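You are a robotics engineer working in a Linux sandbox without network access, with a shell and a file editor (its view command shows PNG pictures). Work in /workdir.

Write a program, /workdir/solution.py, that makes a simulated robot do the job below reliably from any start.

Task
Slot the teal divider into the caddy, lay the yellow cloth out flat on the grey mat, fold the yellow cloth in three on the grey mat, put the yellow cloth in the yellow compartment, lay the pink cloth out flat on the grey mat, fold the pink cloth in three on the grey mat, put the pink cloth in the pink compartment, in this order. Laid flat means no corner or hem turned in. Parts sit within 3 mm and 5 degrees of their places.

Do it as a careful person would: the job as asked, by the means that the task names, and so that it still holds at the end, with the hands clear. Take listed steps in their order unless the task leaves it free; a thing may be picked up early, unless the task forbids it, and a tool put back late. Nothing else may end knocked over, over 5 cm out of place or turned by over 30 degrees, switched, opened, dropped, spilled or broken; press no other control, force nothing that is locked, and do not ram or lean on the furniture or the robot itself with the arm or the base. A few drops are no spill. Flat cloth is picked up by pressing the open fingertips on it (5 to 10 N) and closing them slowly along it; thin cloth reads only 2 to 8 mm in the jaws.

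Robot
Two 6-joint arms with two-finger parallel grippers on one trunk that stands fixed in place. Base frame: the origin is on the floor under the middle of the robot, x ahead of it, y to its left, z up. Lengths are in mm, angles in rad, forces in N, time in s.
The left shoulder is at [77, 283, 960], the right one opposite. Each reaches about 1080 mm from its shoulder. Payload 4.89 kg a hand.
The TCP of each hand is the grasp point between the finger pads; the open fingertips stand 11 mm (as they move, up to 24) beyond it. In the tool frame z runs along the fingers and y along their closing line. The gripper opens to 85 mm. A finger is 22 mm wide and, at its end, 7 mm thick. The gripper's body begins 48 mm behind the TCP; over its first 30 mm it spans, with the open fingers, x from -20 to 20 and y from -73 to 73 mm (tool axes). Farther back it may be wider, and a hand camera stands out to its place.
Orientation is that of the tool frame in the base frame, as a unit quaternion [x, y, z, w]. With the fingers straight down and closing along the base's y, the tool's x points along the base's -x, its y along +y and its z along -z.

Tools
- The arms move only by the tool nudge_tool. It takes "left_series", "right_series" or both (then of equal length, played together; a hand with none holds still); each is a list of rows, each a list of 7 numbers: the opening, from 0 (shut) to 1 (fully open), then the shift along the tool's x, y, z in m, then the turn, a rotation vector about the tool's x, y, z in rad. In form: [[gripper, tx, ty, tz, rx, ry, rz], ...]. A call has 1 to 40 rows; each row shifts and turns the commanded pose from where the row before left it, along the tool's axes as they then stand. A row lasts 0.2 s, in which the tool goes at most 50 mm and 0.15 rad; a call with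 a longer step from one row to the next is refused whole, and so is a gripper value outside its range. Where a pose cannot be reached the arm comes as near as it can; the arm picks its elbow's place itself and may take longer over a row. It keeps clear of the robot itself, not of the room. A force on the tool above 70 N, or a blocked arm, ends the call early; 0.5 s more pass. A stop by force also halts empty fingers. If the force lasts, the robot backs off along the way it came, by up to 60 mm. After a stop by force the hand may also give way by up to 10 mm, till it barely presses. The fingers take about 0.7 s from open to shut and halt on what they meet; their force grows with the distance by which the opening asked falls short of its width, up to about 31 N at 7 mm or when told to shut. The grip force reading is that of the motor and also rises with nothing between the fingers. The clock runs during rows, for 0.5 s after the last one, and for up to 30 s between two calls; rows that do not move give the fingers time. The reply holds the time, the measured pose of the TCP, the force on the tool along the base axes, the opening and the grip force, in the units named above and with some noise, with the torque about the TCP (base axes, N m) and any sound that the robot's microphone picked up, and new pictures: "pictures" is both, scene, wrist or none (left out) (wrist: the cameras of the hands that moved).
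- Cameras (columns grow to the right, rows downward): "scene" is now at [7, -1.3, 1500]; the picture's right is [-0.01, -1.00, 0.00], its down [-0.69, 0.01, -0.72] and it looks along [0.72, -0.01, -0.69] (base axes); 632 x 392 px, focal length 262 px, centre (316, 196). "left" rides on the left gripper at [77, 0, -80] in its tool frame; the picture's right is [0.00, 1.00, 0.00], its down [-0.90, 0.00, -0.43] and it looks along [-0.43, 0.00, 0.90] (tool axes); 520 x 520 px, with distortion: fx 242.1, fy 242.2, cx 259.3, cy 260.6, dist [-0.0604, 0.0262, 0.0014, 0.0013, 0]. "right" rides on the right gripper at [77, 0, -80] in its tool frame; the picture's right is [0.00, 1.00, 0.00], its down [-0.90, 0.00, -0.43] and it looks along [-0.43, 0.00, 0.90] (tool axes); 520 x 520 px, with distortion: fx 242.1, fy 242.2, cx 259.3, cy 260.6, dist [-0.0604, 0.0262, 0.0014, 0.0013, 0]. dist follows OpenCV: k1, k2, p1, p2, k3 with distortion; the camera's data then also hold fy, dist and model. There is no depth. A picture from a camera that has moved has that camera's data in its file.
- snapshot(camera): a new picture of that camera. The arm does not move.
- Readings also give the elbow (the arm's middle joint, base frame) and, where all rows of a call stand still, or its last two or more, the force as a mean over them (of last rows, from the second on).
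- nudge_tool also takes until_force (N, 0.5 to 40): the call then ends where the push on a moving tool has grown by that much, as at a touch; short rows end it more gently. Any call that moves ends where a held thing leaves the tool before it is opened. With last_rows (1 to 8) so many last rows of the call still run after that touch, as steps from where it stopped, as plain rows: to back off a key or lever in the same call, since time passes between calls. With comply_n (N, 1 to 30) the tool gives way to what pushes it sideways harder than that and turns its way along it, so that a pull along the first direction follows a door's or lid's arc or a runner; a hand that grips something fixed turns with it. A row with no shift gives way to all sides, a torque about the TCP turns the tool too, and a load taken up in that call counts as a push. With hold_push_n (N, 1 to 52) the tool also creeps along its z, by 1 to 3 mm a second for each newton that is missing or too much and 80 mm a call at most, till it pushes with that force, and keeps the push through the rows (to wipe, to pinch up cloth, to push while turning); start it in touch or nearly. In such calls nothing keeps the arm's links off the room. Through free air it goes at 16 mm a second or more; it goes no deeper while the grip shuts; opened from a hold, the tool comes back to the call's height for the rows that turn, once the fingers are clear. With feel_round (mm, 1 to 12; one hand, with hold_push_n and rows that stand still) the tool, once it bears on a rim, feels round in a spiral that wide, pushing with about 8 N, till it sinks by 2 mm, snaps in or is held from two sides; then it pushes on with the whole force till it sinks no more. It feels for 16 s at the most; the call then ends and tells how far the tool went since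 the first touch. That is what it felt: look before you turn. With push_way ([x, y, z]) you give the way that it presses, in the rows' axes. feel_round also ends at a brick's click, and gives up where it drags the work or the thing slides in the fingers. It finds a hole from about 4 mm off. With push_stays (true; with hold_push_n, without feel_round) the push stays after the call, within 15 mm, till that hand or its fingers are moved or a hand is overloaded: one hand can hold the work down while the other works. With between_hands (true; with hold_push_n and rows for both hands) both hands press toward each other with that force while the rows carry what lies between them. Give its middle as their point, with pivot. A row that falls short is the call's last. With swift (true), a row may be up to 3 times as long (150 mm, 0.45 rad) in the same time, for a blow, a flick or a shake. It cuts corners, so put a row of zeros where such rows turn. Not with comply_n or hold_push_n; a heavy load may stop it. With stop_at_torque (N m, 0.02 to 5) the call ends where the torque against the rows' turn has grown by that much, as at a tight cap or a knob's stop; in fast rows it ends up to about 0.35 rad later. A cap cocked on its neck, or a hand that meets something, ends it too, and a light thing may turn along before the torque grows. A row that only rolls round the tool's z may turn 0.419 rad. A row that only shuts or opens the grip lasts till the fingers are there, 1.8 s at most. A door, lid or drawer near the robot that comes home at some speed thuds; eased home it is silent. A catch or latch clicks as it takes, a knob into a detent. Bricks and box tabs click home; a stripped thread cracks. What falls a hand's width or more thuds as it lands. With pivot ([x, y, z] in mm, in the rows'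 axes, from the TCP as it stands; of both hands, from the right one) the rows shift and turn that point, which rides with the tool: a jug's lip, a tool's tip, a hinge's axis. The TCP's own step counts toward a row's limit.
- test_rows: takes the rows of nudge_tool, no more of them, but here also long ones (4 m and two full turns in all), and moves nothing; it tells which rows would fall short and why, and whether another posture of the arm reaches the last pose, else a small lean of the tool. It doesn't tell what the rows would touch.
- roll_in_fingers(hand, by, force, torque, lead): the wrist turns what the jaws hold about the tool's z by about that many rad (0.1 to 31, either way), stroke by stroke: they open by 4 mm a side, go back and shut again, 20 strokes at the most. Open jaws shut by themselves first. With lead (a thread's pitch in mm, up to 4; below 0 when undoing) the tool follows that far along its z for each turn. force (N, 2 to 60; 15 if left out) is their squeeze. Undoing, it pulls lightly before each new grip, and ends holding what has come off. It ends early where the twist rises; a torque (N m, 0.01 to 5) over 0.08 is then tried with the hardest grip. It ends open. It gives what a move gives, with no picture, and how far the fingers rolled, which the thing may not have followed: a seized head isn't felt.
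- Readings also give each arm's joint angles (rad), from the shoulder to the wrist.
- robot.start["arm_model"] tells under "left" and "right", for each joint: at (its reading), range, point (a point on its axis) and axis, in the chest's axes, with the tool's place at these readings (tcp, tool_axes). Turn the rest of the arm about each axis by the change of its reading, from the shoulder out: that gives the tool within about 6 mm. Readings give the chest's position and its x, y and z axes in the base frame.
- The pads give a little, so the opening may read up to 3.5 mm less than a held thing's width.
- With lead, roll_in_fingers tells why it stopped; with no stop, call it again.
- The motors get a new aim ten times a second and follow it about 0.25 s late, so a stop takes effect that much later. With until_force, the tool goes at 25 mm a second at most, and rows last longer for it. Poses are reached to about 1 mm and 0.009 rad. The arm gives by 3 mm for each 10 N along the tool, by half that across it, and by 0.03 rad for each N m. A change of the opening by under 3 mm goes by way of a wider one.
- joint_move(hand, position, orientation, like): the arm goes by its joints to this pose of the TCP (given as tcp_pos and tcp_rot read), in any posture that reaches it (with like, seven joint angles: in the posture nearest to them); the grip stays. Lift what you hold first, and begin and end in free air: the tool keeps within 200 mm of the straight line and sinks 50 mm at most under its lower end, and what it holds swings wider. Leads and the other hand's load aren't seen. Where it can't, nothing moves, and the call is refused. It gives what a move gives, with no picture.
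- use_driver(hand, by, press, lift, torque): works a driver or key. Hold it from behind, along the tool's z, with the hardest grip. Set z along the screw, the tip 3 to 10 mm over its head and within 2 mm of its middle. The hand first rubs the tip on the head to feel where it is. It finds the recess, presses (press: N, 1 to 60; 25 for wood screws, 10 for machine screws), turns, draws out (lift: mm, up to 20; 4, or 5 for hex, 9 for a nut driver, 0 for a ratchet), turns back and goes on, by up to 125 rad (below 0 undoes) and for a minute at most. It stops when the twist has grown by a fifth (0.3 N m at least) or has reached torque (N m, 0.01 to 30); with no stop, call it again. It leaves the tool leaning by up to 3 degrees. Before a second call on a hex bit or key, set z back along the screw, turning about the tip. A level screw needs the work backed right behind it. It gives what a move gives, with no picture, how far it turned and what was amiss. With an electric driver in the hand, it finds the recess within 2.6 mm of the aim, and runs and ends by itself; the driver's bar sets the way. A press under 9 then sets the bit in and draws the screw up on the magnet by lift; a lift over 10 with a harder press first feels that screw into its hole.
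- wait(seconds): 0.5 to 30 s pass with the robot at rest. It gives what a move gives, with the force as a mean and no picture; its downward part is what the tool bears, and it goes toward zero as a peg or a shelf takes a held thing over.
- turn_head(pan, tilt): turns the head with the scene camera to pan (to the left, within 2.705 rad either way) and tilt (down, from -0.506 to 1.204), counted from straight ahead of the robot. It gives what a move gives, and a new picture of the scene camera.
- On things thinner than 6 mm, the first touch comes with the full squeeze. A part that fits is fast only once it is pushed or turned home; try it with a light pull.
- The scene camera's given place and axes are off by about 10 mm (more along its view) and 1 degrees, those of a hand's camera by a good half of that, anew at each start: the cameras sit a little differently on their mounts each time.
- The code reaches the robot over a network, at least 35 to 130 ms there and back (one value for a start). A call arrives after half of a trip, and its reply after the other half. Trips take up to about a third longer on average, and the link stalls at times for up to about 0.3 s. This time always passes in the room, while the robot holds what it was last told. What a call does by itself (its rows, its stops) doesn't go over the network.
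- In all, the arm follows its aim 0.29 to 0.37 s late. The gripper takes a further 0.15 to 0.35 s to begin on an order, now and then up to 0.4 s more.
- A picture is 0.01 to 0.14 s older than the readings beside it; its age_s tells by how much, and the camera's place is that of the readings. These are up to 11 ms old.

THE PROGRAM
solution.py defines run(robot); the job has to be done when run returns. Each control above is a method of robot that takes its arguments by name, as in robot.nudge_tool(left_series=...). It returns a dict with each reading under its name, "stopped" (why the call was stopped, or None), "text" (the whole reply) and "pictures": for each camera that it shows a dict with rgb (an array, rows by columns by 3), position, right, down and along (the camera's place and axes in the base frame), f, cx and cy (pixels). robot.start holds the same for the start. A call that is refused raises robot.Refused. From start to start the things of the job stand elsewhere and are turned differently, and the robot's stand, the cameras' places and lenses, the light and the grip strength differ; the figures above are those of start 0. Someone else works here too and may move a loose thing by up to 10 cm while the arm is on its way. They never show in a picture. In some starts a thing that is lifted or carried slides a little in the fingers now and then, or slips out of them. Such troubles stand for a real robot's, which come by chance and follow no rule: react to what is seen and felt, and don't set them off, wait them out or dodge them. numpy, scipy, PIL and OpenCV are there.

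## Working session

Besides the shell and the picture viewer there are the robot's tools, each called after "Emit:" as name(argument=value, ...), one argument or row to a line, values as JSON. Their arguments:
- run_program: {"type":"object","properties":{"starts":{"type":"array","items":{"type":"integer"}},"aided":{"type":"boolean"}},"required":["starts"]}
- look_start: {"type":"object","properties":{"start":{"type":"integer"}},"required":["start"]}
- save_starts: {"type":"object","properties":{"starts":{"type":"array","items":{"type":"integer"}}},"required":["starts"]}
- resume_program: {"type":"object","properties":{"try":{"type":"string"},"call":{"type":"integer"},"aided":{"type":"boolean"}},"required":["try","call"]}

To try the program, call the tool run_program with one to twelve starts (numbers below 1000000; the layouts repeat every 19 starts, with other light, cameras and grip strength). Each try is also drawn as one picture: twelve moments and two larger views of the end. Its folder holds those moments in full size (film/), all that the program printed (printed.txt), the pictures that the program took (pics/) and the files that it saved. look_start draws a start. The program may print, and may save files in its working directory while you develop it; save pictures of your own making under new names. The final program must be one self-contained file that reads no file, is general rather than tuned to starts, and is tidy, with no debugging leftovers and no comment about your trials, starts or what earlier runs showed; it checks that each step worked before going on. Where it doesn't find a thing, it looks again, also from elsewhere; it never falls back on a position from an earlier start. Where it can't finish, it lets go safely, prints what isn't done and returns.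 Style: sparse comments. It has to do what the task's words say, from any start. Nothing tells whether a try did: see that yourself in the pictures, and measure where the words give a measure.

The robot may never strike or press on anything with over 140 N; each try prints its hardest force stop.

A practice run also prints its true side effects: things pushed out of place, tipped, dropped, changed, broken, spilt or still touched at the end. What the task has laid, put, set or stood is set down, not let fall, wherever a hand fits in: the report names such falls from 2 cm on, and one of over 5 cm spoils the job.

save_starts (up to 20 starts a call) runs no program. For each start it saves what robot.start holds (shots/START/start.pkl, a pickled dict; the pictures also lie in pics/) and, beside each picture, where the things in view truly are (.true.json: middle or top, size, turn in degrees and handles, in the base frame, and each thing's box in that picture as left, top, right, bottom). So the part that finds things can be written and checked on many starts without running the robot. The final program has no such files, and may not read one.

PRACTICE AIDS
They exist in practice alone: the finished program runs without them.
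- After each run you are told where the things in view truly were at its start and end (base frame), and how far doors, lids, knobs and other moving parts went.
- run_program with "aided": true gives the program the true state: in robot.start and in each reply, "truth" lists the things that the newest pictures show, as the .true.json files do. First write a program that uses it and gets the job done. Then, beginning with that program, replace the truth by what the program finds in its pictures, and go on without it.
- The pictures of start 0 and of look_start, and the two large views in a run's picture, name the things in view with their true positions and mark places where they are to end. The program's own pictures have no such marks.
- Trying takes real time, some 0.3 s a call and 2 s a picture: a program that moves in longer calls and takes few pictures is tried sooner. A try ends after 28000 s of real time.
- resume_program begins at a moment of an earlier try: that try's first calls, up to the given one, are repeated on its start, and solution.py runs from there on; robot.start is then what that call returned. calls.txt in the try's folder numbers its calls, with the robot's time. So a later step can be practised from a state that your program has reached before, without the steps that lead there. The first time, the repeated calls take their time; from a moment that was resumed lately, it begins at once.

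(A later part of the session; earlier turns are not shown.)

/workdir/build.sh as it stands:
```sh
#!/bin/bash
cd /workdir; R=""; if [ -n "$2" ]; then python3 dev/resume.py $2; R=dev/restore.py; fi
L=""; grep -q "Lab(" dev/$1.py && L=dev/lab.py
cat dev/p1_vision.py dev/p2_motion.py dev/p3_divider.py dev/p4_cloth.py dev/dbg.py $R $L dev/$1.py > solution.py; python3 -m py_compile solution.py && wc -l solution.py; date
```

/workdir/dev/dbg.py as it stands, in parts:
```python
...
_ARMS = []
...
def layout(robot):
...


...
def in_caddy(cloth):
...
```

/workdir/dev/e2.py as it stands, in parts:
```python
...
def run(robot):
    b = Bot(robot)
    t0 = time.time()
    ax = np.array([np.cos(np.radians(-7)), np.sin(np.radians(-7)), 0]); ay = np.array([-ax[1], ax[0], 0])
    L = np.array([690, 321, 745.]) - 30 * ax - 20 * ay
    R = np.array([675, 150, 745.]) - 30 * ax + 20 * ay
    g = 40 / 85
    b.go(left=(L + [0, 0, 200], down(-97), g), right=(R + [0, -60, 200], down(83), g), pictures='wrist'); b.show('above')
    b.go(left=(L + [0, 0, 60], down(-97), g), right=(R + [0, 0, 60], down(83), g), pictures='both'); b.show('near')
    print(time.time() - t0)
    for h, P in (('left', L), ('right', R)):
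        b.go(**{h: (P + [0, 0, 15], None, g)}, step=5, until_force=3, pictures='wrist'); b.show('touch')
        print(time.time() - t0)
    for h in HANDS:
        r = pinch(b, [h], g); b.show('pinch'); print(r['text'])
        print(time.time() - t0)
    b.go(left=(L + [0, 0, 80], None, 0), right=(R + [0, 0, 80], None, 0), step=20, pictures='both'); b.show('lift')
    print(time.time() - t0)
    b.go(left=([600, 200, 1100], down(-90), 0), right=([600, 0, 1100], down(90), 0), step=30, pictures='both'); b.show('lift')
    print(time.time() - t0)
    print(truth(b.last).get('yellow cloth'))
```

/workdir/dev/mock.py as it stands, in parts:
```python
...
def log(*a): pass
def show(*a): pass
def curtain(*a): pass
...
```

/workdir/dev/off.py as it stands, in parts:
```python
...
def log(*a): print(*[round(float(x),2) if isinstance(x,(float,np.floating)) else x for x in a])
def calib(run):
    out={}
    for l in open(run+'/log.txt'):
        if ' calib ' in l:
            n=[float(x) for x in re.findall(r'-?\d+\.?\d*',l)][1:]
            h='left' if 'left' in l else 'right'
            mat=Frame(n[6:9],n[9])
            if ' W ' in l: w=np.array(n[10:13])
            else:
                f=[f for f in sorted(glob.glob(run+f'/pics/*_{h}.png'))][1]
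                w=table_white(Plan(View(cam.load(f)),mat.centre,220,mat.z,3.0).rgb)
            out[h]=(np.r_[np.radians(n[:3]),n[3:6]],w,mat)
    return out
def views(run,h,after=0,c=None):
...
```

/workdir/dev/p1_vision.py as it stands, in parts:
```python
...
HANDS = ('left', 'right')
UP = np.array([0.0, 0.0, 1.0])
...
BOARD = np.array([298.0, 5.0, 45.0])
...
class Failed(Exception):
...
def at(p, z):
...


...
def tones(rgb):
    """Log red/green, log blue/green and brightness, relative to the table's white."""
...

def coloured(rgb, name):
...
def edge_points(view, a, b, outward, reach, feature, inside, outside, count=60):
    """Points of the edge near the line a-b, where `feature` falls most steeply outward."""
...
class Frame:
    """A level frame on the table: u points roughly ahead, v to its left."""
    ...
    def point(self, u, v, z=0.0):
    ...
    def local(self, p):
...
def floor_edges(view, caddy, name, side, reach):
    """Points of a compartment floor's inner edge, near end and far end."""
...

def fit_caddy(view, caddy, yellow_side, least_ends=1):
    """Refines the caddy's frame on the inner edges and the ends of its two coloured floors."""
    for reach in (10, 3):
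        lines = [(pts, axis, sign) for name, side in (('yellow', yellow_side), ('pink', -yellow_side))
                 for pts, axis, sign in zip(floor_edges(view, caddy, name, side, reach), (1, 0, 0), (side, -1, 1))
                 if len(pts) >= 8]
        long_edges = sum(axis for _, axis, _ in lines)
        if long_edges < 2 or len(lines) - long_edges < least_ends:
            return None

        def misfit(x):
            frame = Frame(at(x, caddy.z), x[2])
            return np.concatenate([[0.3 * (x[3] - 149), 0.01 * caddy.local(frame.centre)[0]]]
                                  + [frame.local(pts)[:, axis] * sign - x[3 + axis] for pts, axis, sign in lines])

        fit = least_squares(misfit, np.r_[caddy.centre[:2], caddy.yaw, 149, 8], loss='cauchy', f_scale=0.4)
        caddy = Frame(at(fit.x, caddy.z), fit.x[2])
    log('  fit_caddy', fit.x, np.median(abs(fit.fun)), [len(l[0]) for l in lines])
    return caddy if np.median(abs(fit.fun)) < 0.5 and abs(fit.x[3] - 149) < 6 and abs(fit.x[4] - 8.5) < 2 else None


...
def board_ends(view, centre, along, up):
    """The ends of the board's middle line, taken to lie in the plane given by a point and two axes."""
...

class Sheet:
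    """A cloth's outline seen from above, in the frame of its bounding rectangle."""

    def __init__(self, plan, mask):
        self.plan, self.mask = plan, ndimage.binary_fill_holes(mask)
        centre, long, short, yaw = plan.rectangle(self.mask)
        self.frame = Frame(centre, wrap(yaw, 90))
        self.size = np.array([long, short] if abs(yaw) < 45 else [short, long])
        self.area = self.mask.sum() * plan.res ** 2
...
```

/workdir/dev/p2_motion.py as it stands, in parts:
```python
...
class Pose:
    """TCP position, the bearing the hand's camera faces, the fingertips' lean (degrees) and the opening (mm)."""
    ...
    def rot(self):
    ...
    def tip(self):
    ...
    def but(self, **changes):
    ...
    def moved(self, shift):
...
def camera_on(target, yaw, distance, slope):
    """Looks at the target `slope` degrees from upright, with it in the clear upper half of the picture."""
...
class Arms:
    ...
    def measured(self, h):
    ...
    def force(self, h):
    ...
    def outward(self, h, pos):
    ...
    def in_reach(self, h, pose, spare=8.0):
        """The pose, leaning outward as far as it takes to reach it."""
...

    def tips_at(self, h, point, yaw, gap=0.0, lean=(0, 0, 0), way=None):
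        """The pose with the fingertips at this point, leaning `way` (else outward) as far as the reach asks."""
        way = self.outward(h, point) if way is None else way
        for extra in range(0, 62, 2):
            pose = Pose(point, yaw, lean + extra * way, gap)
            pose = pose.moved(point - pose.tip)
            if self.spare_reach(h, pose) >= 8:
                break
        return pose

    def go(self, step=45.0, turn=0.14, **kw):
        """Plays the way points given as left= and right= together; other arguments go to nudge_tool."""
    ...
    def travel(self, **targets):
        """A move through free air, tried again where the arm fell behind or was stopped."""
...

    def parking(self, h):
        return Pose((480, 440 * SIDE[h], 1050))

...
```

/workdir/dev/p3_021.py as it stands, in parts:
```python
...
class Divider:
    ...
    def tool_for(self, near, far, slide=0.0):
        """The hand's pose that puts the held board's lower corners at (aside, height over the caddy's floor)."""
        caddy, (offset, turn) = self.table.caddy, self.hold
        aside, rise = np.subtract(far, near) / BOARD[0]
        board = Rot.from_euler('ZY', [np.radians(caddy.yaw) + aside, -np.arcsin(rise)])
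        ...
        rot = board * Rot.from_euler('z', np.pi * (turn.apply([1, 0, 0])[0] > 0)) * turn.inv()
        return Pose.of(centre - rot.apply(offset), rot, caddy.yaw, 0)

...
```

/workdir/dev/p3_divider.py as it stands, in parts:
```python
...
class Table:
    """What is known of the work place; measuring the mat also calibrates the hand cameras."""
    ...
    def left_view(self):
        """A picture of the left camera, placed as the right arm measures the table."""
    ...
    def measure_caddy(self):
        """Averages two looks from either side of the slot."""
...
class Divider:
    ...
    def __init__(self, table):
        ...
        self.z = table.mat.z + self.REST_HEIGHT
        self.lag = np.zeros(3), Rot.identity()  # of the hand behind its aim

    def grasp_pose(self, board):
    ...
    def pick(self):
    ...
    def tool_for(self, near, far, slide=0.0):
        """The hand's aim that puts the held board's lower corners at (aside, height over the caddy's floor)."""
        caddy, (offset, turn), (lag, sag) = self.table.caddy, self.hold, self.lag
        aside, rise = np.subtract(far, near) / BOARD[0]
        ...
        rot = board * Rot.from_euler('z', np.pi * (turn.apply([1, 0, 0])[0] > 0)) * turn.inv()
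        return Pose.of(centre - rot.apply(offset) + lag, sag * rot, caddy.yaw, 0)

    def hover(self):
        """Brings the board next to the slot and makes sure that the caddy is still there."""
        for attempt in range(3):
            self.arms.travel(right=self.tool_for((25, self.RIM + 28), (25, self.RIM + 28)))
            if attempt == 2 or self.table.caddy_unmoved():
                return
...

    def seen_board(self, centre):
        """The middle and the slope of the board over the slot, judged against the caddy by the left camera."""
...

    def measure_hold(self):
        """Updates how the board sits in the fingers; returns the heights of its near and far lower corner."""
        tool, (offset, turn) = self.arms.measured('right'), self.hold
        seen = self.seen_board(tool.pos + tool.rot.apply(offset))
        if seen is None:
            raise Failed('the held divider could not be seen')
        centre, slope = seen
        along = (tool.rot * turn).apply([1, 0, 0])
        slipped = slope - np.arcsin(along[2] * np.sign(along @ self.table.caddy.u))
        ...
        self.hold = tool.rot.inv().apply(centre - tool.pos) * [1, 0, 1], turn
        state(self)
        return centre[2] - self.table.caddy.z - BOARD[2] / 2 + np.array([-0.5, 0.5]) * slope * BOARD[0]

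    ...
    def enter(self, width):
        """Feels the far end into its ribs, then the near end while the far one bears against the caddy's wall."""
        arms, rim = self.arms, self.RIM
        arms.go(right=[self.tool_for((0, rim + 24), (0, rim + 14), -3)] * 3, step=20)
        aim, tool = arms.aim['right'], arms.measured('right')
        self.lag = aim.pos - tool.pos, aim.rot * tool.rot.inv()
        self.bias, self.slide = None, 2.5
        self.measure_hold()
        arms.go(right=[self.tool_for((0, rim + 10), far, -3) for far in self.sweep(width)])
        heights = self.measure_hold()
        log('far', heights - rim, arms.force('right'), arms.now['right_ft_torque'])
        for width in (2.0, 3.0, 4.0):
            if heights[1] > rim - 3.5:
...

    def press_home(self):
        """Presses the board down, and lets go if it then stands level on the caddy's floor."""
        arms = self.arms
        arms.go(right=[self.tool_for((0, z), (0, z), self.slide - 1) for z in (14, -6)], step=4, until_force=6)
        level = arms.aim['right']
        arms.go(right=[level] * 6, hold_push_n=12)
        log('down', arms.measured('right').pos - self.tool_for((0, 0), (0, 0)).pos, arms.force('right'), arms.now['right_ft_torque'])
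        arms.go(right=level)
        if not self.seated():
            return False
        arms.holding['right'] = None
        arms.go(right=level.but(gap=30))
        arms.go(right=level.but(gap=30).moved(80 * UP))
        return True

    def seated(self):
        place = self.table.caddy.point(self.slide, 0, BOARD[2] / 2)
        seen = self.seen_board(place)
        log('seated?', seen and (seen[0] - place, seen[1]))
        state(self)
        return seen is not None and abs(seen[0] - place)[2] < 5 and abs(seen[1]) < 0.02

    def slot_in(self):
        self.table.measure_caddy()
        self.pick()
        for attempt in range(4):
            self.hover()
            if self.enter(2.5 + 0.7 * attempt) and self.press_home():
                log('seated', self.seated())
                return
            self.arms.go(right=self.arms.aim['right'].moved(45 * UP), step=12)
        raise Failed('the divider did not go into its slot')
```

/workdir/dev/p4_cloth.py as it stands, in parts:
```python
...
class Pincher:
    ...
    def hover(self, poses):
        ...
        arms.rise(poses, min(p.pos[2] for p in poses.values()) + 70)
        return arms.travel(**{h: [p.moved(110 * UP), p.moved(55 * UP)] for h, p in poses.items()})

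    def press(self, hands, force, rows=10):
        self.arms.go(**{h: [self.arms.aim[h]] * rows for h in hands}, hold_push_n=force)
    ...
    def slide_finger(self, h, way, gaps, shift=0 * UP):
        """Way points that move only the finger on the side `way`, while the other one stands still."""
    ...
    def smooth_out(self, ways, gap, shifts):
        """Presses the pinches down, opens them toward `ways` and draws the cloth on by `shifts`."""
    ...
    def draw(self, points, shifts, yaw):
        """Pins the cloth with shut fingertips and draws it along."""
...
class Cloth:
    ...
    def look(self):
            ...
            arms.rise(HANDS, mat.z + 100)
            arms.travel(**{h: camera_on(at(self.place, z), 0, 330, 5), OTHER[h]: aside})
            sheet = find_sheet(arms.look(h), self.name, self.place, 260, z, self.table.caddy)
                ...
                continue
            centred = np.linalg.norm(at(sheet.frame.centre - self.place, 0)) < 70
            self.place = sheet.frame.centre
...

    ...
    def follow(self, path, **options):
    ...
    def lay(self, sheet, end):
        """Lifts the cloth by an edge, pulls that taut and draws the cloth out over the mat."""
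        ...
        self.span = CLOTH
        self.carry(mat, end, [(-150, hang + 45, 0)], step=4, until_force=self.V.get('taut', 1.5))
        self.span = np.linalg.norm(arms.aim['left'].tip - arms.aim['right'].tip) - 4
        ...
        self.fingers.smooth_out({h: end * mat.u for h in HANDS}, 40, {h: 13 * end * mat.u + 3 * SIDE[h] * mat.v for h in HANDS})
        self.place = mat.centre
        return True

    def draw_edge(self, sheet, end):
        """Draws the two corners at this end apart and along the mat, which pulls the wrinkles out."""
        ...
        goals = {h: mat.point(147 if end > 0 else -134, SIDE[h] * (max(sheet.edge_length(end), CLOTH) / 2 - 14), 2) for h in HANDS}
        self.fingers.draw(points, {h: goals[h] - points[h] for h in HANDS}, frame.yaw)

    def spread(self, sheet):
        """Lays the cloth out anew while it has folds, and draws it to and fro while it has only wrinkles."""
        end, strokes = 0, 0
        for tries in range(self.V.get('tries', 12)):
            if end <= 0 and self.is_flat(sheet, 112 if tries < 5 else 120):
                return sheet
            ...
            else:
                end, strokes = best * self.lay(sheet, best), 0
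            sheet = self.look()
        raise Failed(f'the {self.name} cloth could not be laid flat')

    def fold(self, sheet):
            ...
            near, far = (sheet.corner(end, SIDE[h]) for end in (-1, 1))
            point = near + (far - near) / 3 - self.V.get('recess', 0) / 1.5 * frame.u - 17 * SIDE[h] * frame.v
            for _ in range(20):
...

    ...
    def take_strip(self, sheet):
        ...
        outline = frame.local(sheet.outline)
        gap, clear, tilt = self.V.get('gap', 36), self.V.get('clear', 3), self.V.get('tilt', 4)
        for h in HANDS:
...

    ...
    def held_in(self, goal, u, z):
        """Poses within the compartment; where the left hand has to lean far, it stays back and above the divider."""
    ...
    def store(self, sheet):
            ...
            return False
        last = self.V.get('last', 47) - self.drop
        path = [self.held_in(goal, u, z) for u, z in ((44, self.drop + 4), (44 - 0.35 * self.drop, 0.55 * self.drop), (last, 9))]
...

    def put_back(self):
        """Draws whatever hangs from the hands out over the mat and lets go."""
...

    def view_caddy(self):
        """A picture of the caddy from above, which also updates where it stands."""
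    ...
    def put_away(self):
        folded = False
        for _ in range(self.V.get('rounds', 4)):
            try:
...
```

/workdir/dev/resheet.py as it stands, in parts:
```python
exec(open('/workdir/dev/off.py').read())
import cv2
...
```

```bash
cd /workdir; grep -E "seen|closed|standing" runs/022_start55/log.txt | head -5; grep -h "seen" runs/022_start*/log.txt | awk '{print}' >/dev/null; for d in runs/022_start*; do echo $d $(grep -m1 " seen " $d/log.txt); done; cat > /tmp/t.py <<'E'
exec(open('/workdir/dev/off.py').read())
import glob
def board_top(view, caddy):
    """Heights of the teal board's upper edge over the caddy's floor, near both ends."""
    teal = lambda rgb: coloured(rgb, 'teal')
    tops = [edge_points(view, caddy.point(70 * end, 0, BOARD[2]), caddy.point(125 * end, 0, BOARD[2]), UP, 12,
                        lambda rgb: -tones(rgb)[0], teal, lambda rgb: ~teal(rgb), 20) for end in (-1, 1)]
    return [(len(t), round(np.median(t[:, 2]) - caddy.z,1)) if len(t) else None for t in tops]
ims=[]
for d in sorted(glob.glob('runs/022_start*')):
    c=calib(d)
    l=[l for l in open(d+'/log.txt') if 'fit_caddy' in l][-1]
    n=[float(x) for x in re.findall(r'-?\d+\.?\d*',l)][1:]
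    caddy=Frame((n[0],n[1],c['right'][2].z+3),n[2])
    out=[]
    for f,v in list(views(d,'left',c=c))[-4:]:
        a,b=c['left'][2],c['right'][2]
        turn = Rot.from_euler('z', b.yaw - a.yaw, degrees=True).as_matrix()
        v.R, v.pos = turn @ v.R, b.centre + turn @ (v.pos - a.centre)
        out.append(board_top(v,caddy))
    print(d,out)
    ims.append(cv2.imread(f)[60:320])
cv2.imwrite('v/a.png',np.vstack([np.hstack(ims[i:i+3]) for i in range(0,12,3)]))
E
python3 /tmp/t.py
```

```text
  52.2   standing [1010.89  -75.97  766.3 ] 67.78 299.54
  61.9 closed 4.6 [-0.08  0.09  0.13] [-0.01, 0.0, 0.01]
  74.6 seen [ -3.18  -0.01 -18.51] [1.33 0.01 0.  ] -36.67 299.43
  83.4 seen [ 0.    0.   -0.19] [1.33 0.01 0.  ] -9.93 298.64
  96.2 seen [ 1.73 -0.03 -2.64] [-0.69  0.01 -0.  ] -5.52 297.67
runs/022_start12 75.5 seen [-0.9 -0. 1.14] [-1.84 -0. -0. ] -10.14 297.24
runs/022_start40 74.8 seen [2.17 0. 1.38] [0.93 0. 0. ] -7.99 297.65
runs/022_start44 73.3 seen [-0.92 0. -0.21] [-1.6 0. -0. ] -9.4 298.87
runs/022_start55 74.6 seen [ -3.18 -0.01 -18.51] [1.33 0.01 0. ] -36.67 299.43
runs/022_start60 73.6 seen [-0.66 -0. -3.69] [-0.19 -0. -0. ] -17.56 298.35
runs/022_start65 71.0 seen [ 1.39 0.01 -0.6 ] [1.71 0.01 0. ] -10.03 298.27
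runs/022_start66 76.5 seen [ 1.21 -0. -2.77] [-1.58 0. -0. ] -8.25 299.2
runs/022_start67 79.0 seen [ 0.49 -0. -0.25] [ 0.56 -0. 0. ] -8.1 298.97
runs/022_start68 70.4 seen [ 0.94 -0. -1.02] [ 0.66 -0. 0. ] -7.44 298.05
runs/022_start72 77.0 seen [-5. 0.04 -1.2 ] [-4.6 0.03 -0. ] -7.17 298.94
runs/022_start75 72.7 seen [ 0.71 0. -0.81] [0.92 0. 0. ] -9.24 298.18
runs/022_start77 72.2 seen [ 0.48 -0. 0.66] [-0.22 0. -0. ] -9.71 297.82
runs/022_start12 [[(20, np.float64(46.4)), (11, np.float64(45.8))], [(20, np.float64(46.4)), (11, np.float64(45.9))], [(20, np.float64(46.8)), (20, np.float64(45.8))], [(20, np.float64(46.5)), (20, np.float64(45.8))]]
runs/022_start40 [[(20, np.float64(48.1)), (20, np.float64(46.3))], [(20, np.float64(48.0)), (20, np.float64(46.3))], [(20, np.float64(47.9)), (20, np.float64(46.5))], [(20, np.float64(47.7)), (20, np.float64(46.4))]]
runs/022_start44 [[(20, np.float64(46.1)), (20, np.float64(45.2))], [(20, np.float64(46.1)), (20, np.float64(45.2))], [(20, np.float64(45.9)), (20, np.float64(45.2))], [(20, np.float64(45.9)), (20, np.float64(45.2))]]
runs/022_start55 [[(20, np.float64(45.6)), (20, np.float64(43.5))], [(20, np.float64(45.6)), (20, np.float64(43.5))], [(20, np.float64(45.3)), (20, np.float64(43.6))], [(20, np.float64(45.5)), (20, np.float64(43.7))]]
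runs/022_start60 [[(20, np.float64(45.7)), (20, np.float64(44.7))], [(20, np.float64(45.7)), (20, np.float64(44.8))], [(20, np.float64(45.6)), (20, np.float64(45.4))], [(20, np.float64(45.5)), (20, np.float64(45.6))]]
runs/022_start65 [[(13, np.float64(48.8)), (20, np.float64(46.3))], [(20, np.float64(48.2)), (20, np.float64(46.6))], [(19, np.float64(48.4)), (20, np.float64(46.9))], [(20, np.float64(49.1)), (20, np.float64(46.6))]]
runs/022_start66 [[(20, np.float64(45.3)), (20, np.float64(44.0))], [(20, np.float64(45.1)), (20, np.float64(44.2))], [(20, np.float64(45.0)), (20, np.float64(44.5))], [(20, np.float64(45.1)), (20, np.float64(44.6))]]
runs/022_start67 [[(20, np.float64(45.4)), (20, np.float64(45.8))], [(20, np.float64(45.5)), (20, np.float64(45.8))], [(20, np.float64(45.4)), (20, np.float64(46.0))], [(20, np.float64(45.8)), (20, np.float64(46.1))]]
runs/022_start68 [[(20, np.float64(45.1)), (20, np.float64(45.1))], [(20, np.float64(45.1)), (20, np.float64(45.2))], [(20, np.float64(45.0)), (20, np.float64(45.0))], [(20, np.float64(45.1)), (20, np.float64(45.2))]]
runs/022_start72 [[(20, np.float64(45.1)), (20, np.float64(44.5))], [(20, np.float64(45.0)), (20, np.float64(44.9))], [(20, np.float64(45.1)), (20, np.float64(45.0))], [(20, np.float64(45.2)), (20, np.float64(45.2))]]
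runs/022_start75 [[(20, np.float64(49.0)), (20, np.float64(47.7))], [(20, np.float64(48.4)), (20, np.float64(47.4))], [(20, np.float64(48.8)), (20, np.float64(47.7))], [(20, np.float64(48.7)), (20, np.float64(47.6))]]
runs/022_start77 [[(20, np.float64(47.0)), (20, np.float64(46.2))], [(20, np.float64(46.9)), (20, np.float64(46.3))], [(20, np.float64(46.7)), (20, np.float64(46.3))], [(20, np.float64(46.6)), (20, np.float64(46.4))]]
```

View /workdir/v/a.png

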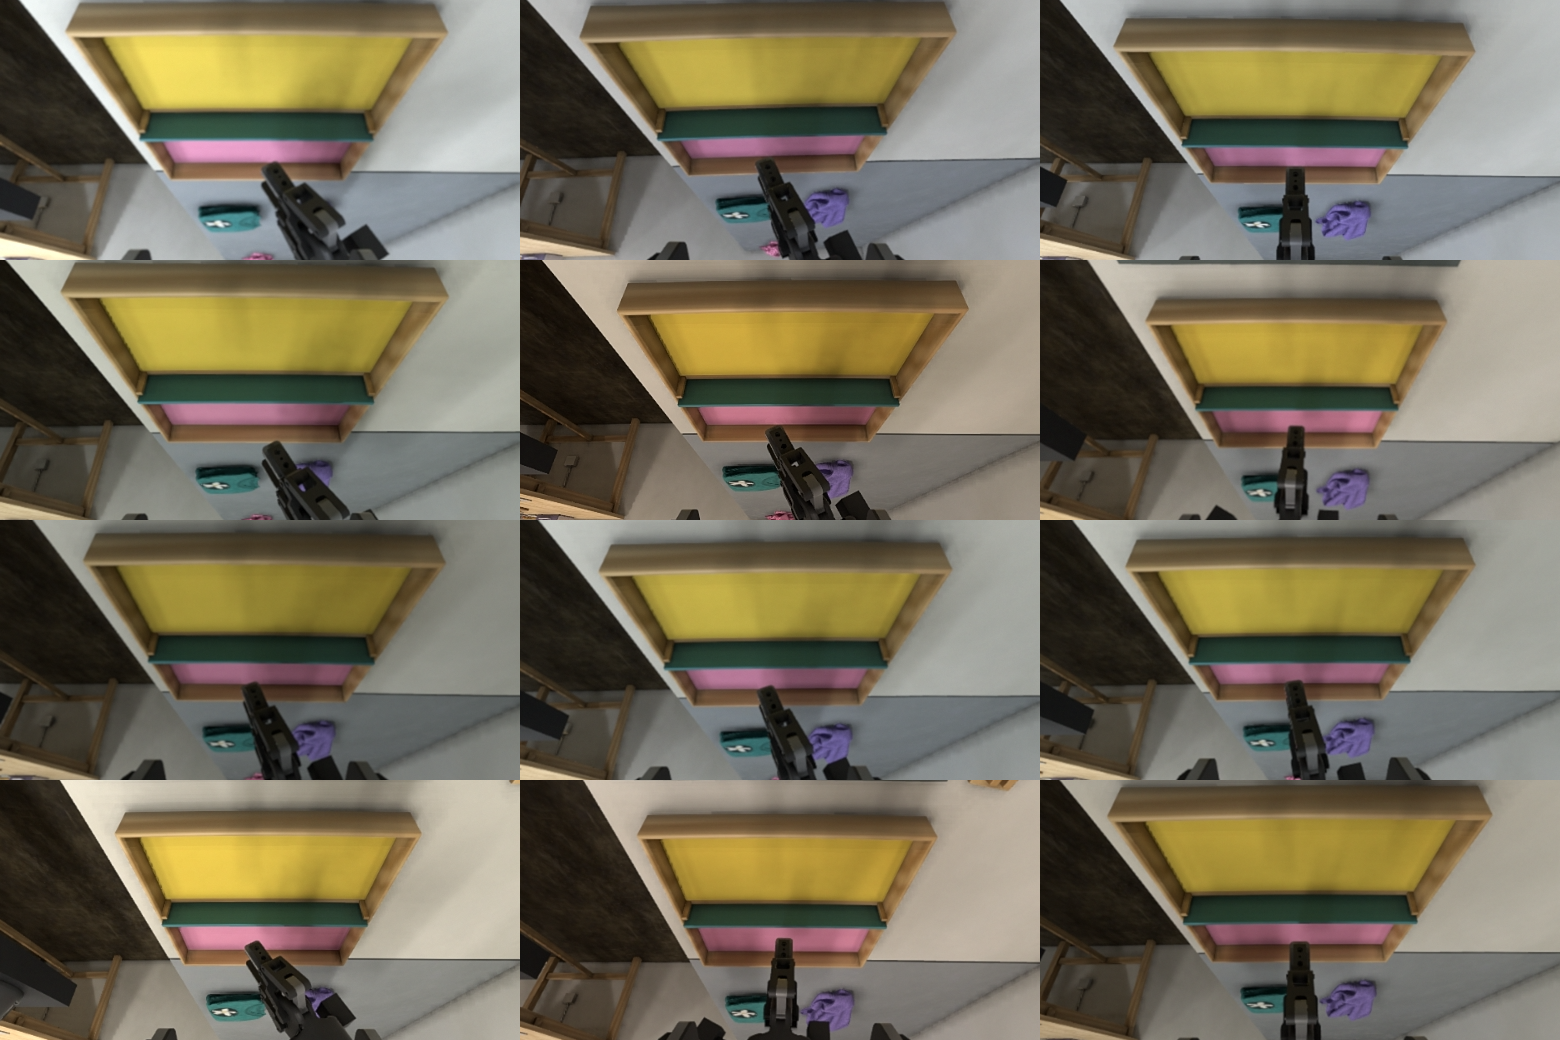

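```bash
cd /workdir; cat dev/kinds.py dev/sum.py; python3 - <<'E'
import glob,cv2,numpy as np
fs=sorted(glob.glob('runs/021_start*/top*_caddy.png')); print(len(fs))
ims=[]
for f in fs[:16]:
    im=cv2.imread(f)[85:435,165:355].copy(); cv2.putText(im,f[14:16],(3,14),0,0.5,(0,0,255),1); ims.append(im)
while len(ims)%8: ims.append(ims[0]*0)
cv2.imwrite('v/a.png',np.vstack([np.hstack(ims[i:i+8]) for i in range(0,len(ims),8)]))
E
```

```text
import sys,glob,cv2,numpy as np
# kinds.py RUN scale percols [starts]: strip, curtain and caddy pictures of each store
run,sc,per=sys.argv[1],float(sys.argv[2]),int(sys.argv[3]); only=sys.argv[4:]
T=[]
for d in sorted(glob.glob(f'runs/{run}_start*'),key=lambda s:int(s.split('start')[1])):
    if only and d.split('start')[1] not in only: continue
    fs=sorted(glob.glob(d+'/top*.png'))
    for i,f in enumerate(fs):
        if 'curtain' not in f: continue
        a=cv2.imread(fs[i-1])[190:330,105:415]; b=cv2.imread(f)[140:400,105:415]
        c=np.rot90(cv2.imread(fs[i+1])[100:420,170:350])[:,5:-5] if i+1<len(fs) and 'caddy' in fs[i+1] else np.zeros((180,310,3),np.uint8)
        im=cv2.resize(np.vstack([a,b[:170],c]),None,fx=sc,fy=sc,interpolation=cv2.INTER_AREA if sc<1 else cv2.INTER_CUBIC)
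        cv2.putText(im,d.split('start')[1]+':'+fs[i-1].split('top')[1][:2],(2,12),0,0.5,(0,0,255),1); T.append(np.pad(im,((0,4),(0,4),(0,0))))
T+=[T[0]*0]*(-len(T)%per)
cv2.imwrite('v/a.png',np.vstack([np.hstack(T[i:i+per]) for i in range(0,len(T),per)]))
import sys,glob,re
for d in sorted(glob.glob(f'runs/{sys.argv[1]}_start*'),key=lambda s:int(s.split('start')[1])):
    if sys.argv[2:] and d.split('start')[1] not in sys.argv[2:]: continue
    out=[]
    try: lines=open(d+'/log.txt').readlines()
    except OSError: continue
    for l in lines:
        w=re.sub(r"np.float64|np.int64|array|[][(),']",' ',l).split()
        if len(w)<2: continue
        k=w[1]
        if k=='VARIANT': out.append(' '.join(w[2:]))
        elif k=='SHEET': out.append(f"#{w[2]}:{w[w.index('side')+1]}"+(f"/{max(map(int,w[w.index('ang')+1:w.index('ang')+5]))}" if int(w[w.index('side')+1])>245 else ''))
        elif k=='span': out.append(f'LAY{float(w[2]):.0f}')
        elif k=='pinched' and min(float(x) for x in w[3::2])<1.3: out.append('miss')
        elif k=='folded': out.append('FOLD')
        elif k=='hanging': out.append(f'hang{w[2]}')
        elif k=='seated': out.append(f'seated@{w[0]}')
        elif k in('LOST','FAILED','CADDY','STORED','NOTE'): out.append(' '.join(w[1:])+('\n    ' if k=='CADDY' else ''))
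    print(d.split('start')[1],*out,'END',w[0])
13
```

View /workdir/v/a.png

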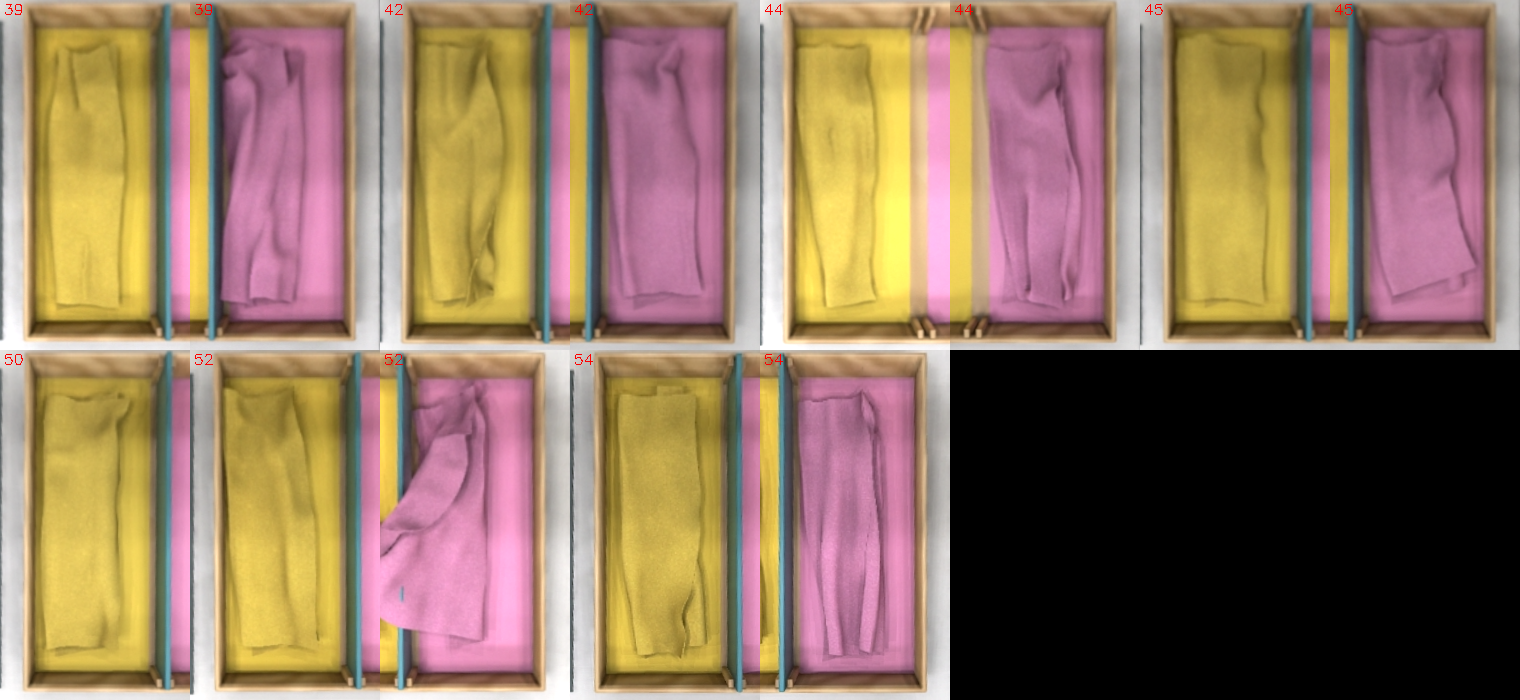

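```bash
cd /workdir; python3 dev/sum.py 021 | cut -c1-420; cat dev/tops.py; python3 dev/tops.py 021 0.36 1 26 38 50 55
```

```text
38 0 {} seated@97.1 #1:173 LAY170 #2:235 #3:238 LAY155 #4:238 #5:240 LAY182 #6:242 #7:251/129 #8:249/112 #9:254/110 #10:253/137 #11:256/142 miss LAY230 #12:253/125 #13:252/107 FAILED the yellow cloth could not be laid flat END 394.0
39 1 { taut : 4 lean : 45 recess : 8 gap : 42 tilt : 0} seated@97.5 #1:173 LAY193 #2:252/123 #3:254/107 FOLD #4:150 hang96 CADDY 128 -21 119 45 -138 40 -129 -23 22.0
     #7:175 LAY212 #8:248/94 #9:254/102 #10:255/102 miss FOLD #11:149 hang100 CADDY 123 -15 128 49 -121 62 -127 -6 30.0
     END 408.2
40 2 { gap : 30} END 64.7
42 4 { gap : 42} seated@97.3 #1:172 LAY178 #2:252/106 #3:257/106 miss FOLD #4:156 hang100 CADDY 130 -12 131 59 -134 29 -122 -21 44.0
     #7:174 LAY205 #8:250/103 #9:256/111 #10:257/111 FOLD #11:155 hang68 CADDY 122 -14 132 62 -137 30 -116 -38 33.0
     END 399.8
43 5 { recess : 14 clear : -4} seated@101.0 #1:173 LAY179 #2:237 LAY218 #3:233 #4:251/107 #5:254/106 FOLD #6:150 hang224 #8:250/102 LAY217 #9:249/106 #10:255/102 #11:256/98 FOLD #12:150 hang192 FAILED the yellow cloth could not be folded and put away END 417.4
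44 6 { recess : 8} #1:171 #2:152 LAY180 #3:221 LAY229 #4:253/114 #5:256/102 #6:256/98 FOLD #7:151 hang104 CADDY 130 -12 125 60 -132 30 -121 -22 28.0
     #10:173 LAY178 #11:211 #12:254/106 #13:256/98 FOLD #14:152 hang100 CADDY 126 -22 127 57 -129 43 -117 -28 30.0
     END 491.8
45 7 { tilt : 8} seated@103.3 #1:173 LAY173 #2:250/141 LAY227 #3:244 #4:254/102 #5:255/102 FOLD #6:152 hang92 CADDY 126 -27 127 55 -125 51 -125 -29 26.0
     #9:176 #10:201 LAY199 #11:253/106 #12:256/102 #13:257/102 FOLD #14:155 hang88 CADDY 132 -21 130 59 -133 35 -114 -40 30.0
     END 498.6
50 12 { tilt : 0} seated@119.8 #1:172 LAY171 #2:249/116 #3:254/102 miss FOLD #4:156 hang188 #6:185 LAY229 #7:248/107 #8:253/102 #9:255/102 FOLD #10:154 hang88 CADDY 128 50 -135 40 -121 -23 121 -33 41.0
     #13:174 #14:199 LAY183 #15:248/106 #16:255/102 #17:256/98 FOLD #18:152 hang196 #20:189 LAY222 #21:247/102 #22:255/111 #23:251/115 #24:255/115 #25:251/115 LAY222 #26:250/119 #27:251/111 #28:255/119 #29:253/115 #30:256/115 #31:252/114 LAY224 #32:253/119 FAILED the pink cloth could not be laid flat END 828.0
51 13 { taut : 3 lean : 20 tilt : 0 gap : 30} seated@100.1 #1:172 LAY186 #2:246/130 #3:251/98 #4:253/98 #5:256/99 FOLD #6:154 hang224 #8:246/104 LAY226 #9:249/110 #10:254/106 miss FOLD #11:154 hang220 FAILED the yellow cloth could not be folded and put away END 381.9
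52 14 { recess : -6} seated@104.0 #1:173 LAY184 #2:238 LAY220 #3:247/107 #4:252/115 #5:254/136 #6:255/134 #7:255/115 FOLD #8:153 hang92 CADDY 133 -10 128 58 -134 31 -118 -33 36.0
     #11:175 miss LAY192 #12:243 #13:255/102 #14:257/94 FOLD #15:154 hang92 CADDY 113 61 -82 88 -116 -10 130 -14 72.0
     END 503.6
54 16 { taut : 3 recess : 8 tilt : 8} seated@93.4 #1:172 LAY175 #2:239 #3:243 LAY223 #4:251/115 #5:256/106 FOLD #6:152 hang88 CADDY 134 -18 127 43 -134 19 -115 -42 30.0
     #9:175 LAY218 #10:244 #11:254/115 #12:256/111 miss FOLD #13:151 hang100 CADDY 129 -9 125 56 -137 33 -124 -29 32.0
     END 453.6
55 17 { taut : 3} #1:173 #2:158 LAY192 #3:202 #4:226 LAY226 #5:245 #6:252/102 #7:255/106 #8:255/102 #9:255/102 #10:247/102 LAY229 #11:235 LAY244 #12:223 LAY225 #13:250/106 FAILED the yellow cloth could not be laid flat END 438.3
import sys,glob,cv2,numpy as np
# tops.py RUN scale [first last] [starts...]: one row of top views a start
run,sc=sys.argv[1],float(sys.argv[2]); a,b=int(sys.argv[3]),int(sys.argv[4]); only=sys.argv[5:]
rows=[]
for d in sorted(glob.glob(f'runs/{run}_start*'),key=lambda s:int(s.split('start')[1])):
    if only and d.split('start')[1] not in only: continue
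    r=[]
    for f in sorted(glob.glob(d+'/top*.png'))[a-1:b]:
        im=cv2.imread(f); c=im.shape[0]//2; im=cv2.resize(im[c-185:c+185,c-185:c+185],None,fx=sc,fy=sc,interpolation=cv2.INTER_AREA if sc<1 else cv2.INTER_CUBIC)
        cv2.putText(im,d.split('start')[1]+':'+f.split('top')[1][:2],(2,12),0,0.45,(0,0,255),1); r.append(im)
    rows.append(r)
h=max(i.shape[0] for r in rows for i in r); n=max(map(len,rows)); per=max(1,int(1700/(h*n)))
W=np.zeros((h*((len(rows)+per-1)//per),h*n*min(per,len(rows)),3),np.uint8)
for k,r in enumerate(rows):
    for j,i in enumerate(r): W[k//per*h:k//per*h+i.shape[0],((k%per)*n+j)*h:((k%per)*n+j)*h+i.shape[1]]=i
cv2.imwrite('v/a.png',W)
```

View /workdir/v/a.png

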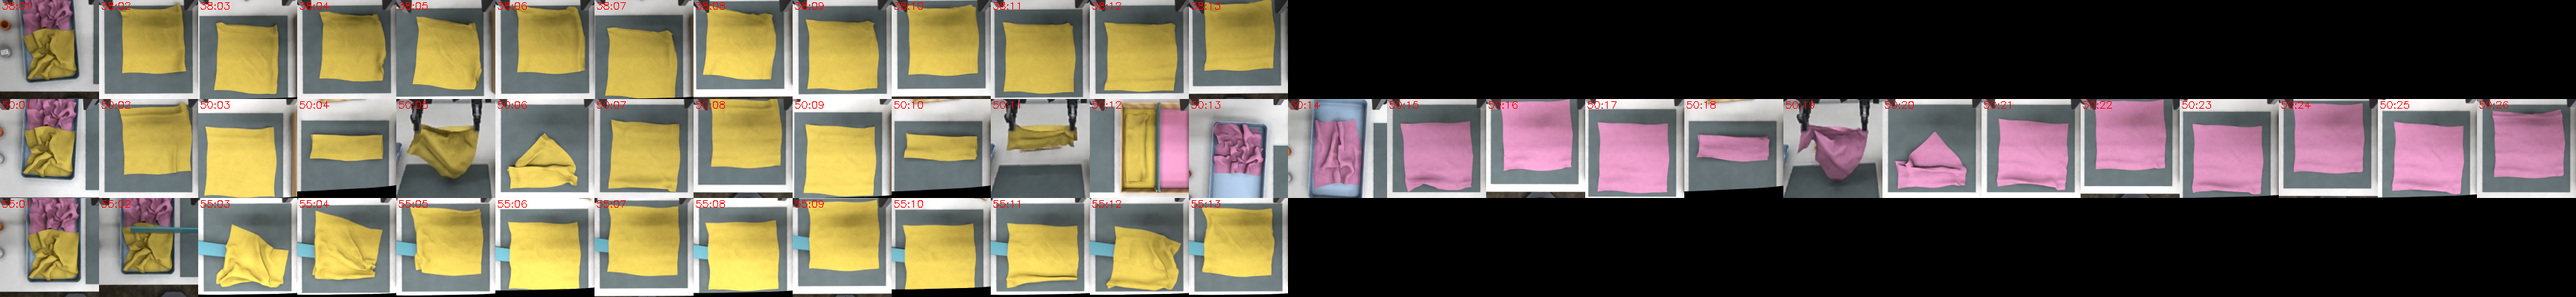

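```bash
cd /workdir; python3 - <<'E'
def sub(s,a,b):
    assert s.count(a)==1,(s.count(a),a)
    return s.replace(a,b)
p='dev/p1_vision.py'; s=open(p).read()
s=sub(s,'''class Sheet:''','''def board_top(view, caddy):
    """Heights of the slotted board's upper edge over the caddy's floor, near both ends."""
    tops = [edge_points(view, caddy.point(70 * end, 0, BOARD[2]), caddy.point(125 * end, 0, BOARD[2]), UP, 16,
                        lambda rgb: -tones(rgb)[0], lambda rgb: tones(rgb)[0] < -0.3, lambda rgb: tones(rgb)[0] > -0.3, 20)
            for end in (-1, 1)]
    return np.array([np.median(top[:, 2]) - caddy.z for top in tops]) if min(map(len, tops)) > 4 else None


class Sheet:''')
open(p,'w').write(s)

p='dev/p2_motion.py'; s=open(p).read()
s=sub(s,'''    def parking(self, h):''','''    def settle(self, *hands):
        """Waits in free air and takes the hands' real places as their aims."""
        self.go(**{h: [self.aim[h]] * 2 for h in hands})
        for h in hands:
            self.aim[h] = self.aim[h].but(pos=self.measured(h).pos)

    def parking(self, h):''')
open(p,'w').write(s)

p='dev/p3_divider.py'; s=open(p).read()
s=sub(s,"""        self.lag = np.zeros(3), Rot.identity()  # of the hand behind its aim
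""","")
s=sub(s,"caddy, (offset, turn), (lag, sag) = self.table.caddy, self.hold, self.lag","caddy, (offset, turn) = self.table.caddy, self.hold")
s=sub(s,"rot.apply(offset) + lag, sag * rot,","rot.apply(offset), rot,")
s=sub(s,"The hand's aim that puts","The hand's pose that puts")
s=sub(s,"self.tool_for((25, self.RIM + 28), (25, self.RIM + 28))","self.tool_for((25, self.RIM + 55), (25, self.RIM + 55))")
a=s.index("    def seen_board"); b=s.index("    def measure_hold")
s=s[:a]+'''    def side_views(self):
        caddy = self.table.caddy
        for attempt in range(3):
            stand = camera_on(caddy.point(0, 0, self.RIM + 15), caddy.yaw - 90, 320 + 30 * attempt, 55 - 5 * attempt)
            if np.linalg.norm(self.arms.aim['left'].pos - stand.pos) > 20:
                self.arms.travel(left=stand)
            yield self.table.left_view()

    def seen_board(self, centre):
        """The middle and the slope of the board over the slot, judged against the caddy by the left camera."""
        caddy = self.table.caddy
        for view in self.side_views():
            ends = board_ends(view, centre, caddy.u, UP)
            floor = floor_edges(view, caddy, 'yellow' if self.table.yellow_side > 0 else 'pink', 1, 8)[1:]
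            if self.bias is None and min(map(len, floor)) > 4:
                self.bias = np.mean([np.median(caddy.local(pts)[:, 0]) for pts in floor]) * caddy.u
            if ends is not None and self.bias is not None:
                log('seen', ends.mean(0) - centre, self.bias, ends[1, 2] - ends[0, 2], np.linalg.norm(ends[1] - ends[0]))
                return ends.mean(0) - self.bias, np.arcsin((ends[1, 2] - ends[0, 2]) / BOARD[0])
        raise Failed('the held divider could not be seen')

'''+s[b:]
s=sub(s,"""        seen = self.seen_board(tool.pos + tool.rot.apply(offset))
        if seen is None:
            raise Failed('the held divider could not be seen')
        centre, slope = seen
""","""        centre, slope = self.seen_board(tool.pos + tool.rot.apply(offset))
""")
s=sub(s,"""        arms.go(right=[self.tool_for((0, rim + 24), (0, rim + 14), -3)] * 3, step=20)
        aim, tool = arms.aim['right'], arms.measured('right')
        self.lag = aim.pos - tool.pos, aim.rot * tool.rot.inv()
        self.bias, self.slide = None, 2.5
        self.measure_hold()
""","""        self.bias, self.slide = None, 3.0
        for near, far in ((45, 45), (20, 10)):
            arms.go(right=self.tool_for((0, rim + near), (0, rim + far), -3), step=15)
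            arms.settle('right')
            self.measure_hold()
""")
s=sub(s,"for width in (2.0, 3.0, 4.0):","for width in (3.0, 4.0, 5.0):")
a=s.index("    def press_home")
s=s[:a]+'''    def press_home(self):
        """Presses the board down, and lets go if it then stands level on the caddy's floor."""
        arms = self.arms
        arms.go(right=[self.tool_for((0, z), (0, z), self.slide - 1) for z in (14, -6)], step=4, until_force=6)
        level = arms.aim['right']
        arms.go(right=[level] * 6, hold_push_n=12)
        log('down', arms.measured('right').pos - self.tool_for((0, 0), (0, 0)).pos, arms.force('right'), arms.now['right_ft_torque'])
        arms.go(right=level)
        if not self.seated():
            return False
        arms.holding['right'] = None
        arms.go(right=level.but(gap=30))
        arms.go(right=level.but(gap=30).moved(80 * UP))
        return True

    def seated(self):
        for view in self.side_views():
            tops = board_top(view, self.table.caddy)
            log('seated?', tops)
            if tops is not None:
                return abs(tops - BOARD[2] - 1).max() < 6
        return False

    def slot_in(self):
        self.table.measure_caddy()
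        self.pick()
        for attempt in range(4):
            self.hover()
            if self.enter(3.0 + 0.7 * attempt) and self.press_home():
                log('seated', self.seated())
                return
            self.arms.go(right=self.arms.aim['right'].moved(45 * UP), step=12)
        raise Failed('the divider did not go into its slot')
'''
open(p,'w').write(s)

p='dev/p4_cloth.py'; s=open(p).read()
s=sub(s,"""        return arms.travel(**{h: [p.moved(110 * UP), p.moved(55 * UP)] for h, p in poses.items()})
""","""        arms.travel(**{h: [p.moved(110 * UP), p.moved(55 * UP)] for h, p in poses.items()})
        arms.settle(*poses)
""")
s=sub(s,"camera_on(at(self.place, z), 0, 330, 5)","camera_on(at(self.place, z), 0, 370, 5)")
s=sub(s,"- self.place, 0)) < 70","- self.place, 0)) < 55")
s=sub(s,"""        self.place = mat.centre
        return True

    def draw_edge""","""        self.place = mat.point(20 * end, 0)
        return True

    def draw_edge""")
s=sub(s,"""        self.fingers.draw(points, {h: goals[h] - points[h] for h in HANDS}, frame.yaw)
""","""        self.fingers.draw(points, {h: goals[h] - points[h] for h in HANDS}, frame.yaw)
        self.place = mat.point(25 * end, 0)
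""")
s=sub(s,"until_force=self.V.get('taut', 1.5)","until_force=3")
s=sub(s,"""        end, strokes = 0, 0
        for tries in range(self.V.get('tries', 12)):
""","""        end, strokes, laid = 0, 0, []
        for tries in range(self.V.get('tries', 24)):
""")
s=sub(s,"""                end, strokes = best * self.lay(sheet, best), 0
""","""                best = -best if laid[-2:] == [best] * 2 and on_mat else best
                end, strokes = best * self.lay(sheet, best), 0
                laid += [best] * on_mat
""")
s=sub(s,"self.V.get('recess', 0) / 1.5","self.V.get('recess', 6) / 1.5")
s=sub(s,"self.V.get('gap', 36), self.V.get('clear', 3), self.V.get('tilt', 4)","self.V.get('gap', 40), self.V.get('clear', 3), self.V.get('tilt', 7)")
a=s.index("        last = self.V.get('last', 47)"); b=s.index("    def put_back")
s=s[:a]+'''        last = self.V.get('last', 36) - self.drop
        path = [self.held_in(goal, u, z) for u, z in ((47, self.drop + 33), (19, 44), (last, 9))]
        log('  lowered', self.follow(path[:1], step=15), self.follow(path[1:], step=8, until_force=4), arms.aim['left'].lean,
            [goal.local(arms.measured(h).tip).round().tolist() + [round(arms.measured(h).tip[2] - goal.z)] for h in HANDS])
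        self.release('right', goal)
        arms.go(right=arms.tips_at('right', goal.point(-130, -110, 200), arms.aim['right'].yaw, 14), step=30)
        arms.go(left=arms.tips_at('left', arms.aim['left'].tip, arms.aim['left'].yaw, 0, way=goal.u * 0 + arms.outward('left', goal.centre)), until_force=5)
        log('  upright', arms.aim['left'].lean)
        self.release('left', goal)
        arms.go(left=arms.in_reach('left', arms.aim['left'].moved(150 * goal.u + 40 * UP)), step=30)
        if self.V.get('sweep'):
            in_caddy(self)
            self.sweep(goal)
        return True

    def release(self, h, goal):
        """Opens the leading finger and leaves upward past the pinched cloth, so that this falls ahead."""
        arms = self.arms
        arms.holding[h] = None
        if self.V.get('smooth') and np.linalg.norm(arms.aim[h].lean) < 20:
            return self.fingers.smooth_out({h: -goal.u}, self.V['smooth'], {h: 0 * UP})
        arms.go(**{h: self.fingers.slide_finger(h, -goal.u, [7, 14, 14, 14])})
        pose = arms.aim[h]
        arms.go(**{h: [arms.tips_at(h, pose.tip - 12 * goal.u + z * UP, pose.yaw, 14, pose.lean) for z in (30, 90)]}, step=12)

    def sweep(self, goal):
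        """Strokes the two pinched places flat."""
        arms = self.arms
        arms.travel(left=Pose(self.mat.point(-60, 150, 250), arms.aim['left'].yaw))
        z = self.V['sweep']
        for v in (110, -110):
            path = [arms.tips_at('right', goal.point(u, v, z), goal.yaw - 90) for u, z in ((20, 90), (20, 50), (15, z), (-46, z), (-46, 90))]
            arms.travel(right=path[:2])
            arms.settle('right')
            arms.go(right=path[2:4], step=8, until_force=4)
            arms.go(right=arms.aim['right'].moved(80 * UP), step=20)

'''+s[b:]
s=sub(s,"way=goal.u * 0 + arms.outward('left', goal.centre))","way=None)").replace(", 0, way=None)",")")
s=sub(s,"self.V.get('rounds', 4)","self.V.get('rounds', 6)")
open(p,'w').write(s)
E
cat > dev/e18.py <<'E'

def run(robot):
    arms = Arms(robot); _ARMS.append(arms)
    k = layout(robot)
    Cloth.V = {0: dict(sweep=10), 12: dict(smooth=30), 7: dict(sweep=7), 2: dict(sweep=10), 4: dict(smooth=30, sweep=10), 6: dict(sweep=13, last=28), 14: dict(sweep=10),
               5: dict(sweep=10, last=28), 17: dict(sweep=7, last=28), 13: dict(smooth=22, last=28), 16: dict(smooth=36, last=42), 1: dict(sweep=7)}.get(k, {})
    log('VARIANT', k, Cloth.V)
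    table = Table(arms)
    Divider(table).slot_in()
    for name in ('yellow', 'pink'):
        cloth = Cloth(table, name)
        try:
            cloth.put_away()
        except Failed as e:
            log('FAILED', e)
            return
        in_caddy(cloth)
        cloth.view_caddy()
E
sed -i "s/^    state(self)$//; /^        state(self)$/d; /^            state(self)$/d" dev/p3_divider.py; ./build.sh e18; sed -i "s/^def show(\*a): pass/def show(*a): pass\ndef in_caddy(*a): pass\nCloth.V=dict(sweep=10)/" dev/mock.py; python3 dev/mock.py 0 2 4 12 14 17
```

```text
1443 solution.py
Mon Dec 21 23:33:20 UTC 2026
0 lay: clr 43 reach 8 wx 128 | store: clr 77 reach 4 wx 123 | lay: clr 395 reach 144 wx 39 | relay: clr 145 reach 4 wx 147 | fold: clr 141 reach 8 wx 160 | store: clr 77 reach 7 wx 142 | back: clr 77 reach 10 wx 117 | one: clr 79 reach 16 wx 47 |
2 lay: clr 55 reach -13 wx 128 | store: clr 77 reach -9 wx 123 | lay: clr 68 reach -2 wx 161 | relay: clr 145 reach -18 wx 161 | fold: clr 141 reach 9 wx 186 | store: clr 77 reach 5 wx 169 | back: clr 77 reach 9 wx 131 | one: clr 79 reach 10 wx 18 |
4 lay: clr 54 reach 81 wx 128 | store: clr 68 reach 16 wx 123 | lay: clr 55 reach 17 wx 205 | relay: clr 145 reach 36 wx 205 | fold: clr 141 reach 12 wx 286 | store: clr 77 reach 7 wx 276 | back: clr 77 reach 50 wx 140 | one: clr 79 reach 11 wx 127 |
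12 lay: clr 31('w2', 'w2') reach 9 wx 128 | store: clr 66 reach 43 wx 122 | lay: clr 395 reach 174 wx 71 | relay: clr 145 reach 10 wx 191 | fold: clr 141 reach 10 wx 213 | store: clr 77 reach 9 wx 203 | back: clr 77 reach 15 wx 140 | one: clr 79 reach 9 wx 116 |
14 lay: clr 55 reach 53 wx 128 | store: clr 77 reach 3 wx 123 | lay: clr 55 reach 10 wx 191 | relay: clr 145 reach 10 wx 191 | fold: clr 141 reach 10 wx 213 | store: clr 77 reach 8 wx 203 | back: clr 77 reach 11 wx 140 | one: clr 79 reach 15 wx 65 |
17 lay: clr 45 reach 9 wx 128 | store: clr 77 reach 12 wx 123 | lay: clr 395 reach 146 wx 38 | relay: clr 145 reach 4 wx 147 | fold: clr 141 reach 9 wx 160 | store: clr 77 reach 8 wx 142 | back: clr 77 reach 11 wx 117 | one: clr 79 reach 9 wx 67 |
```

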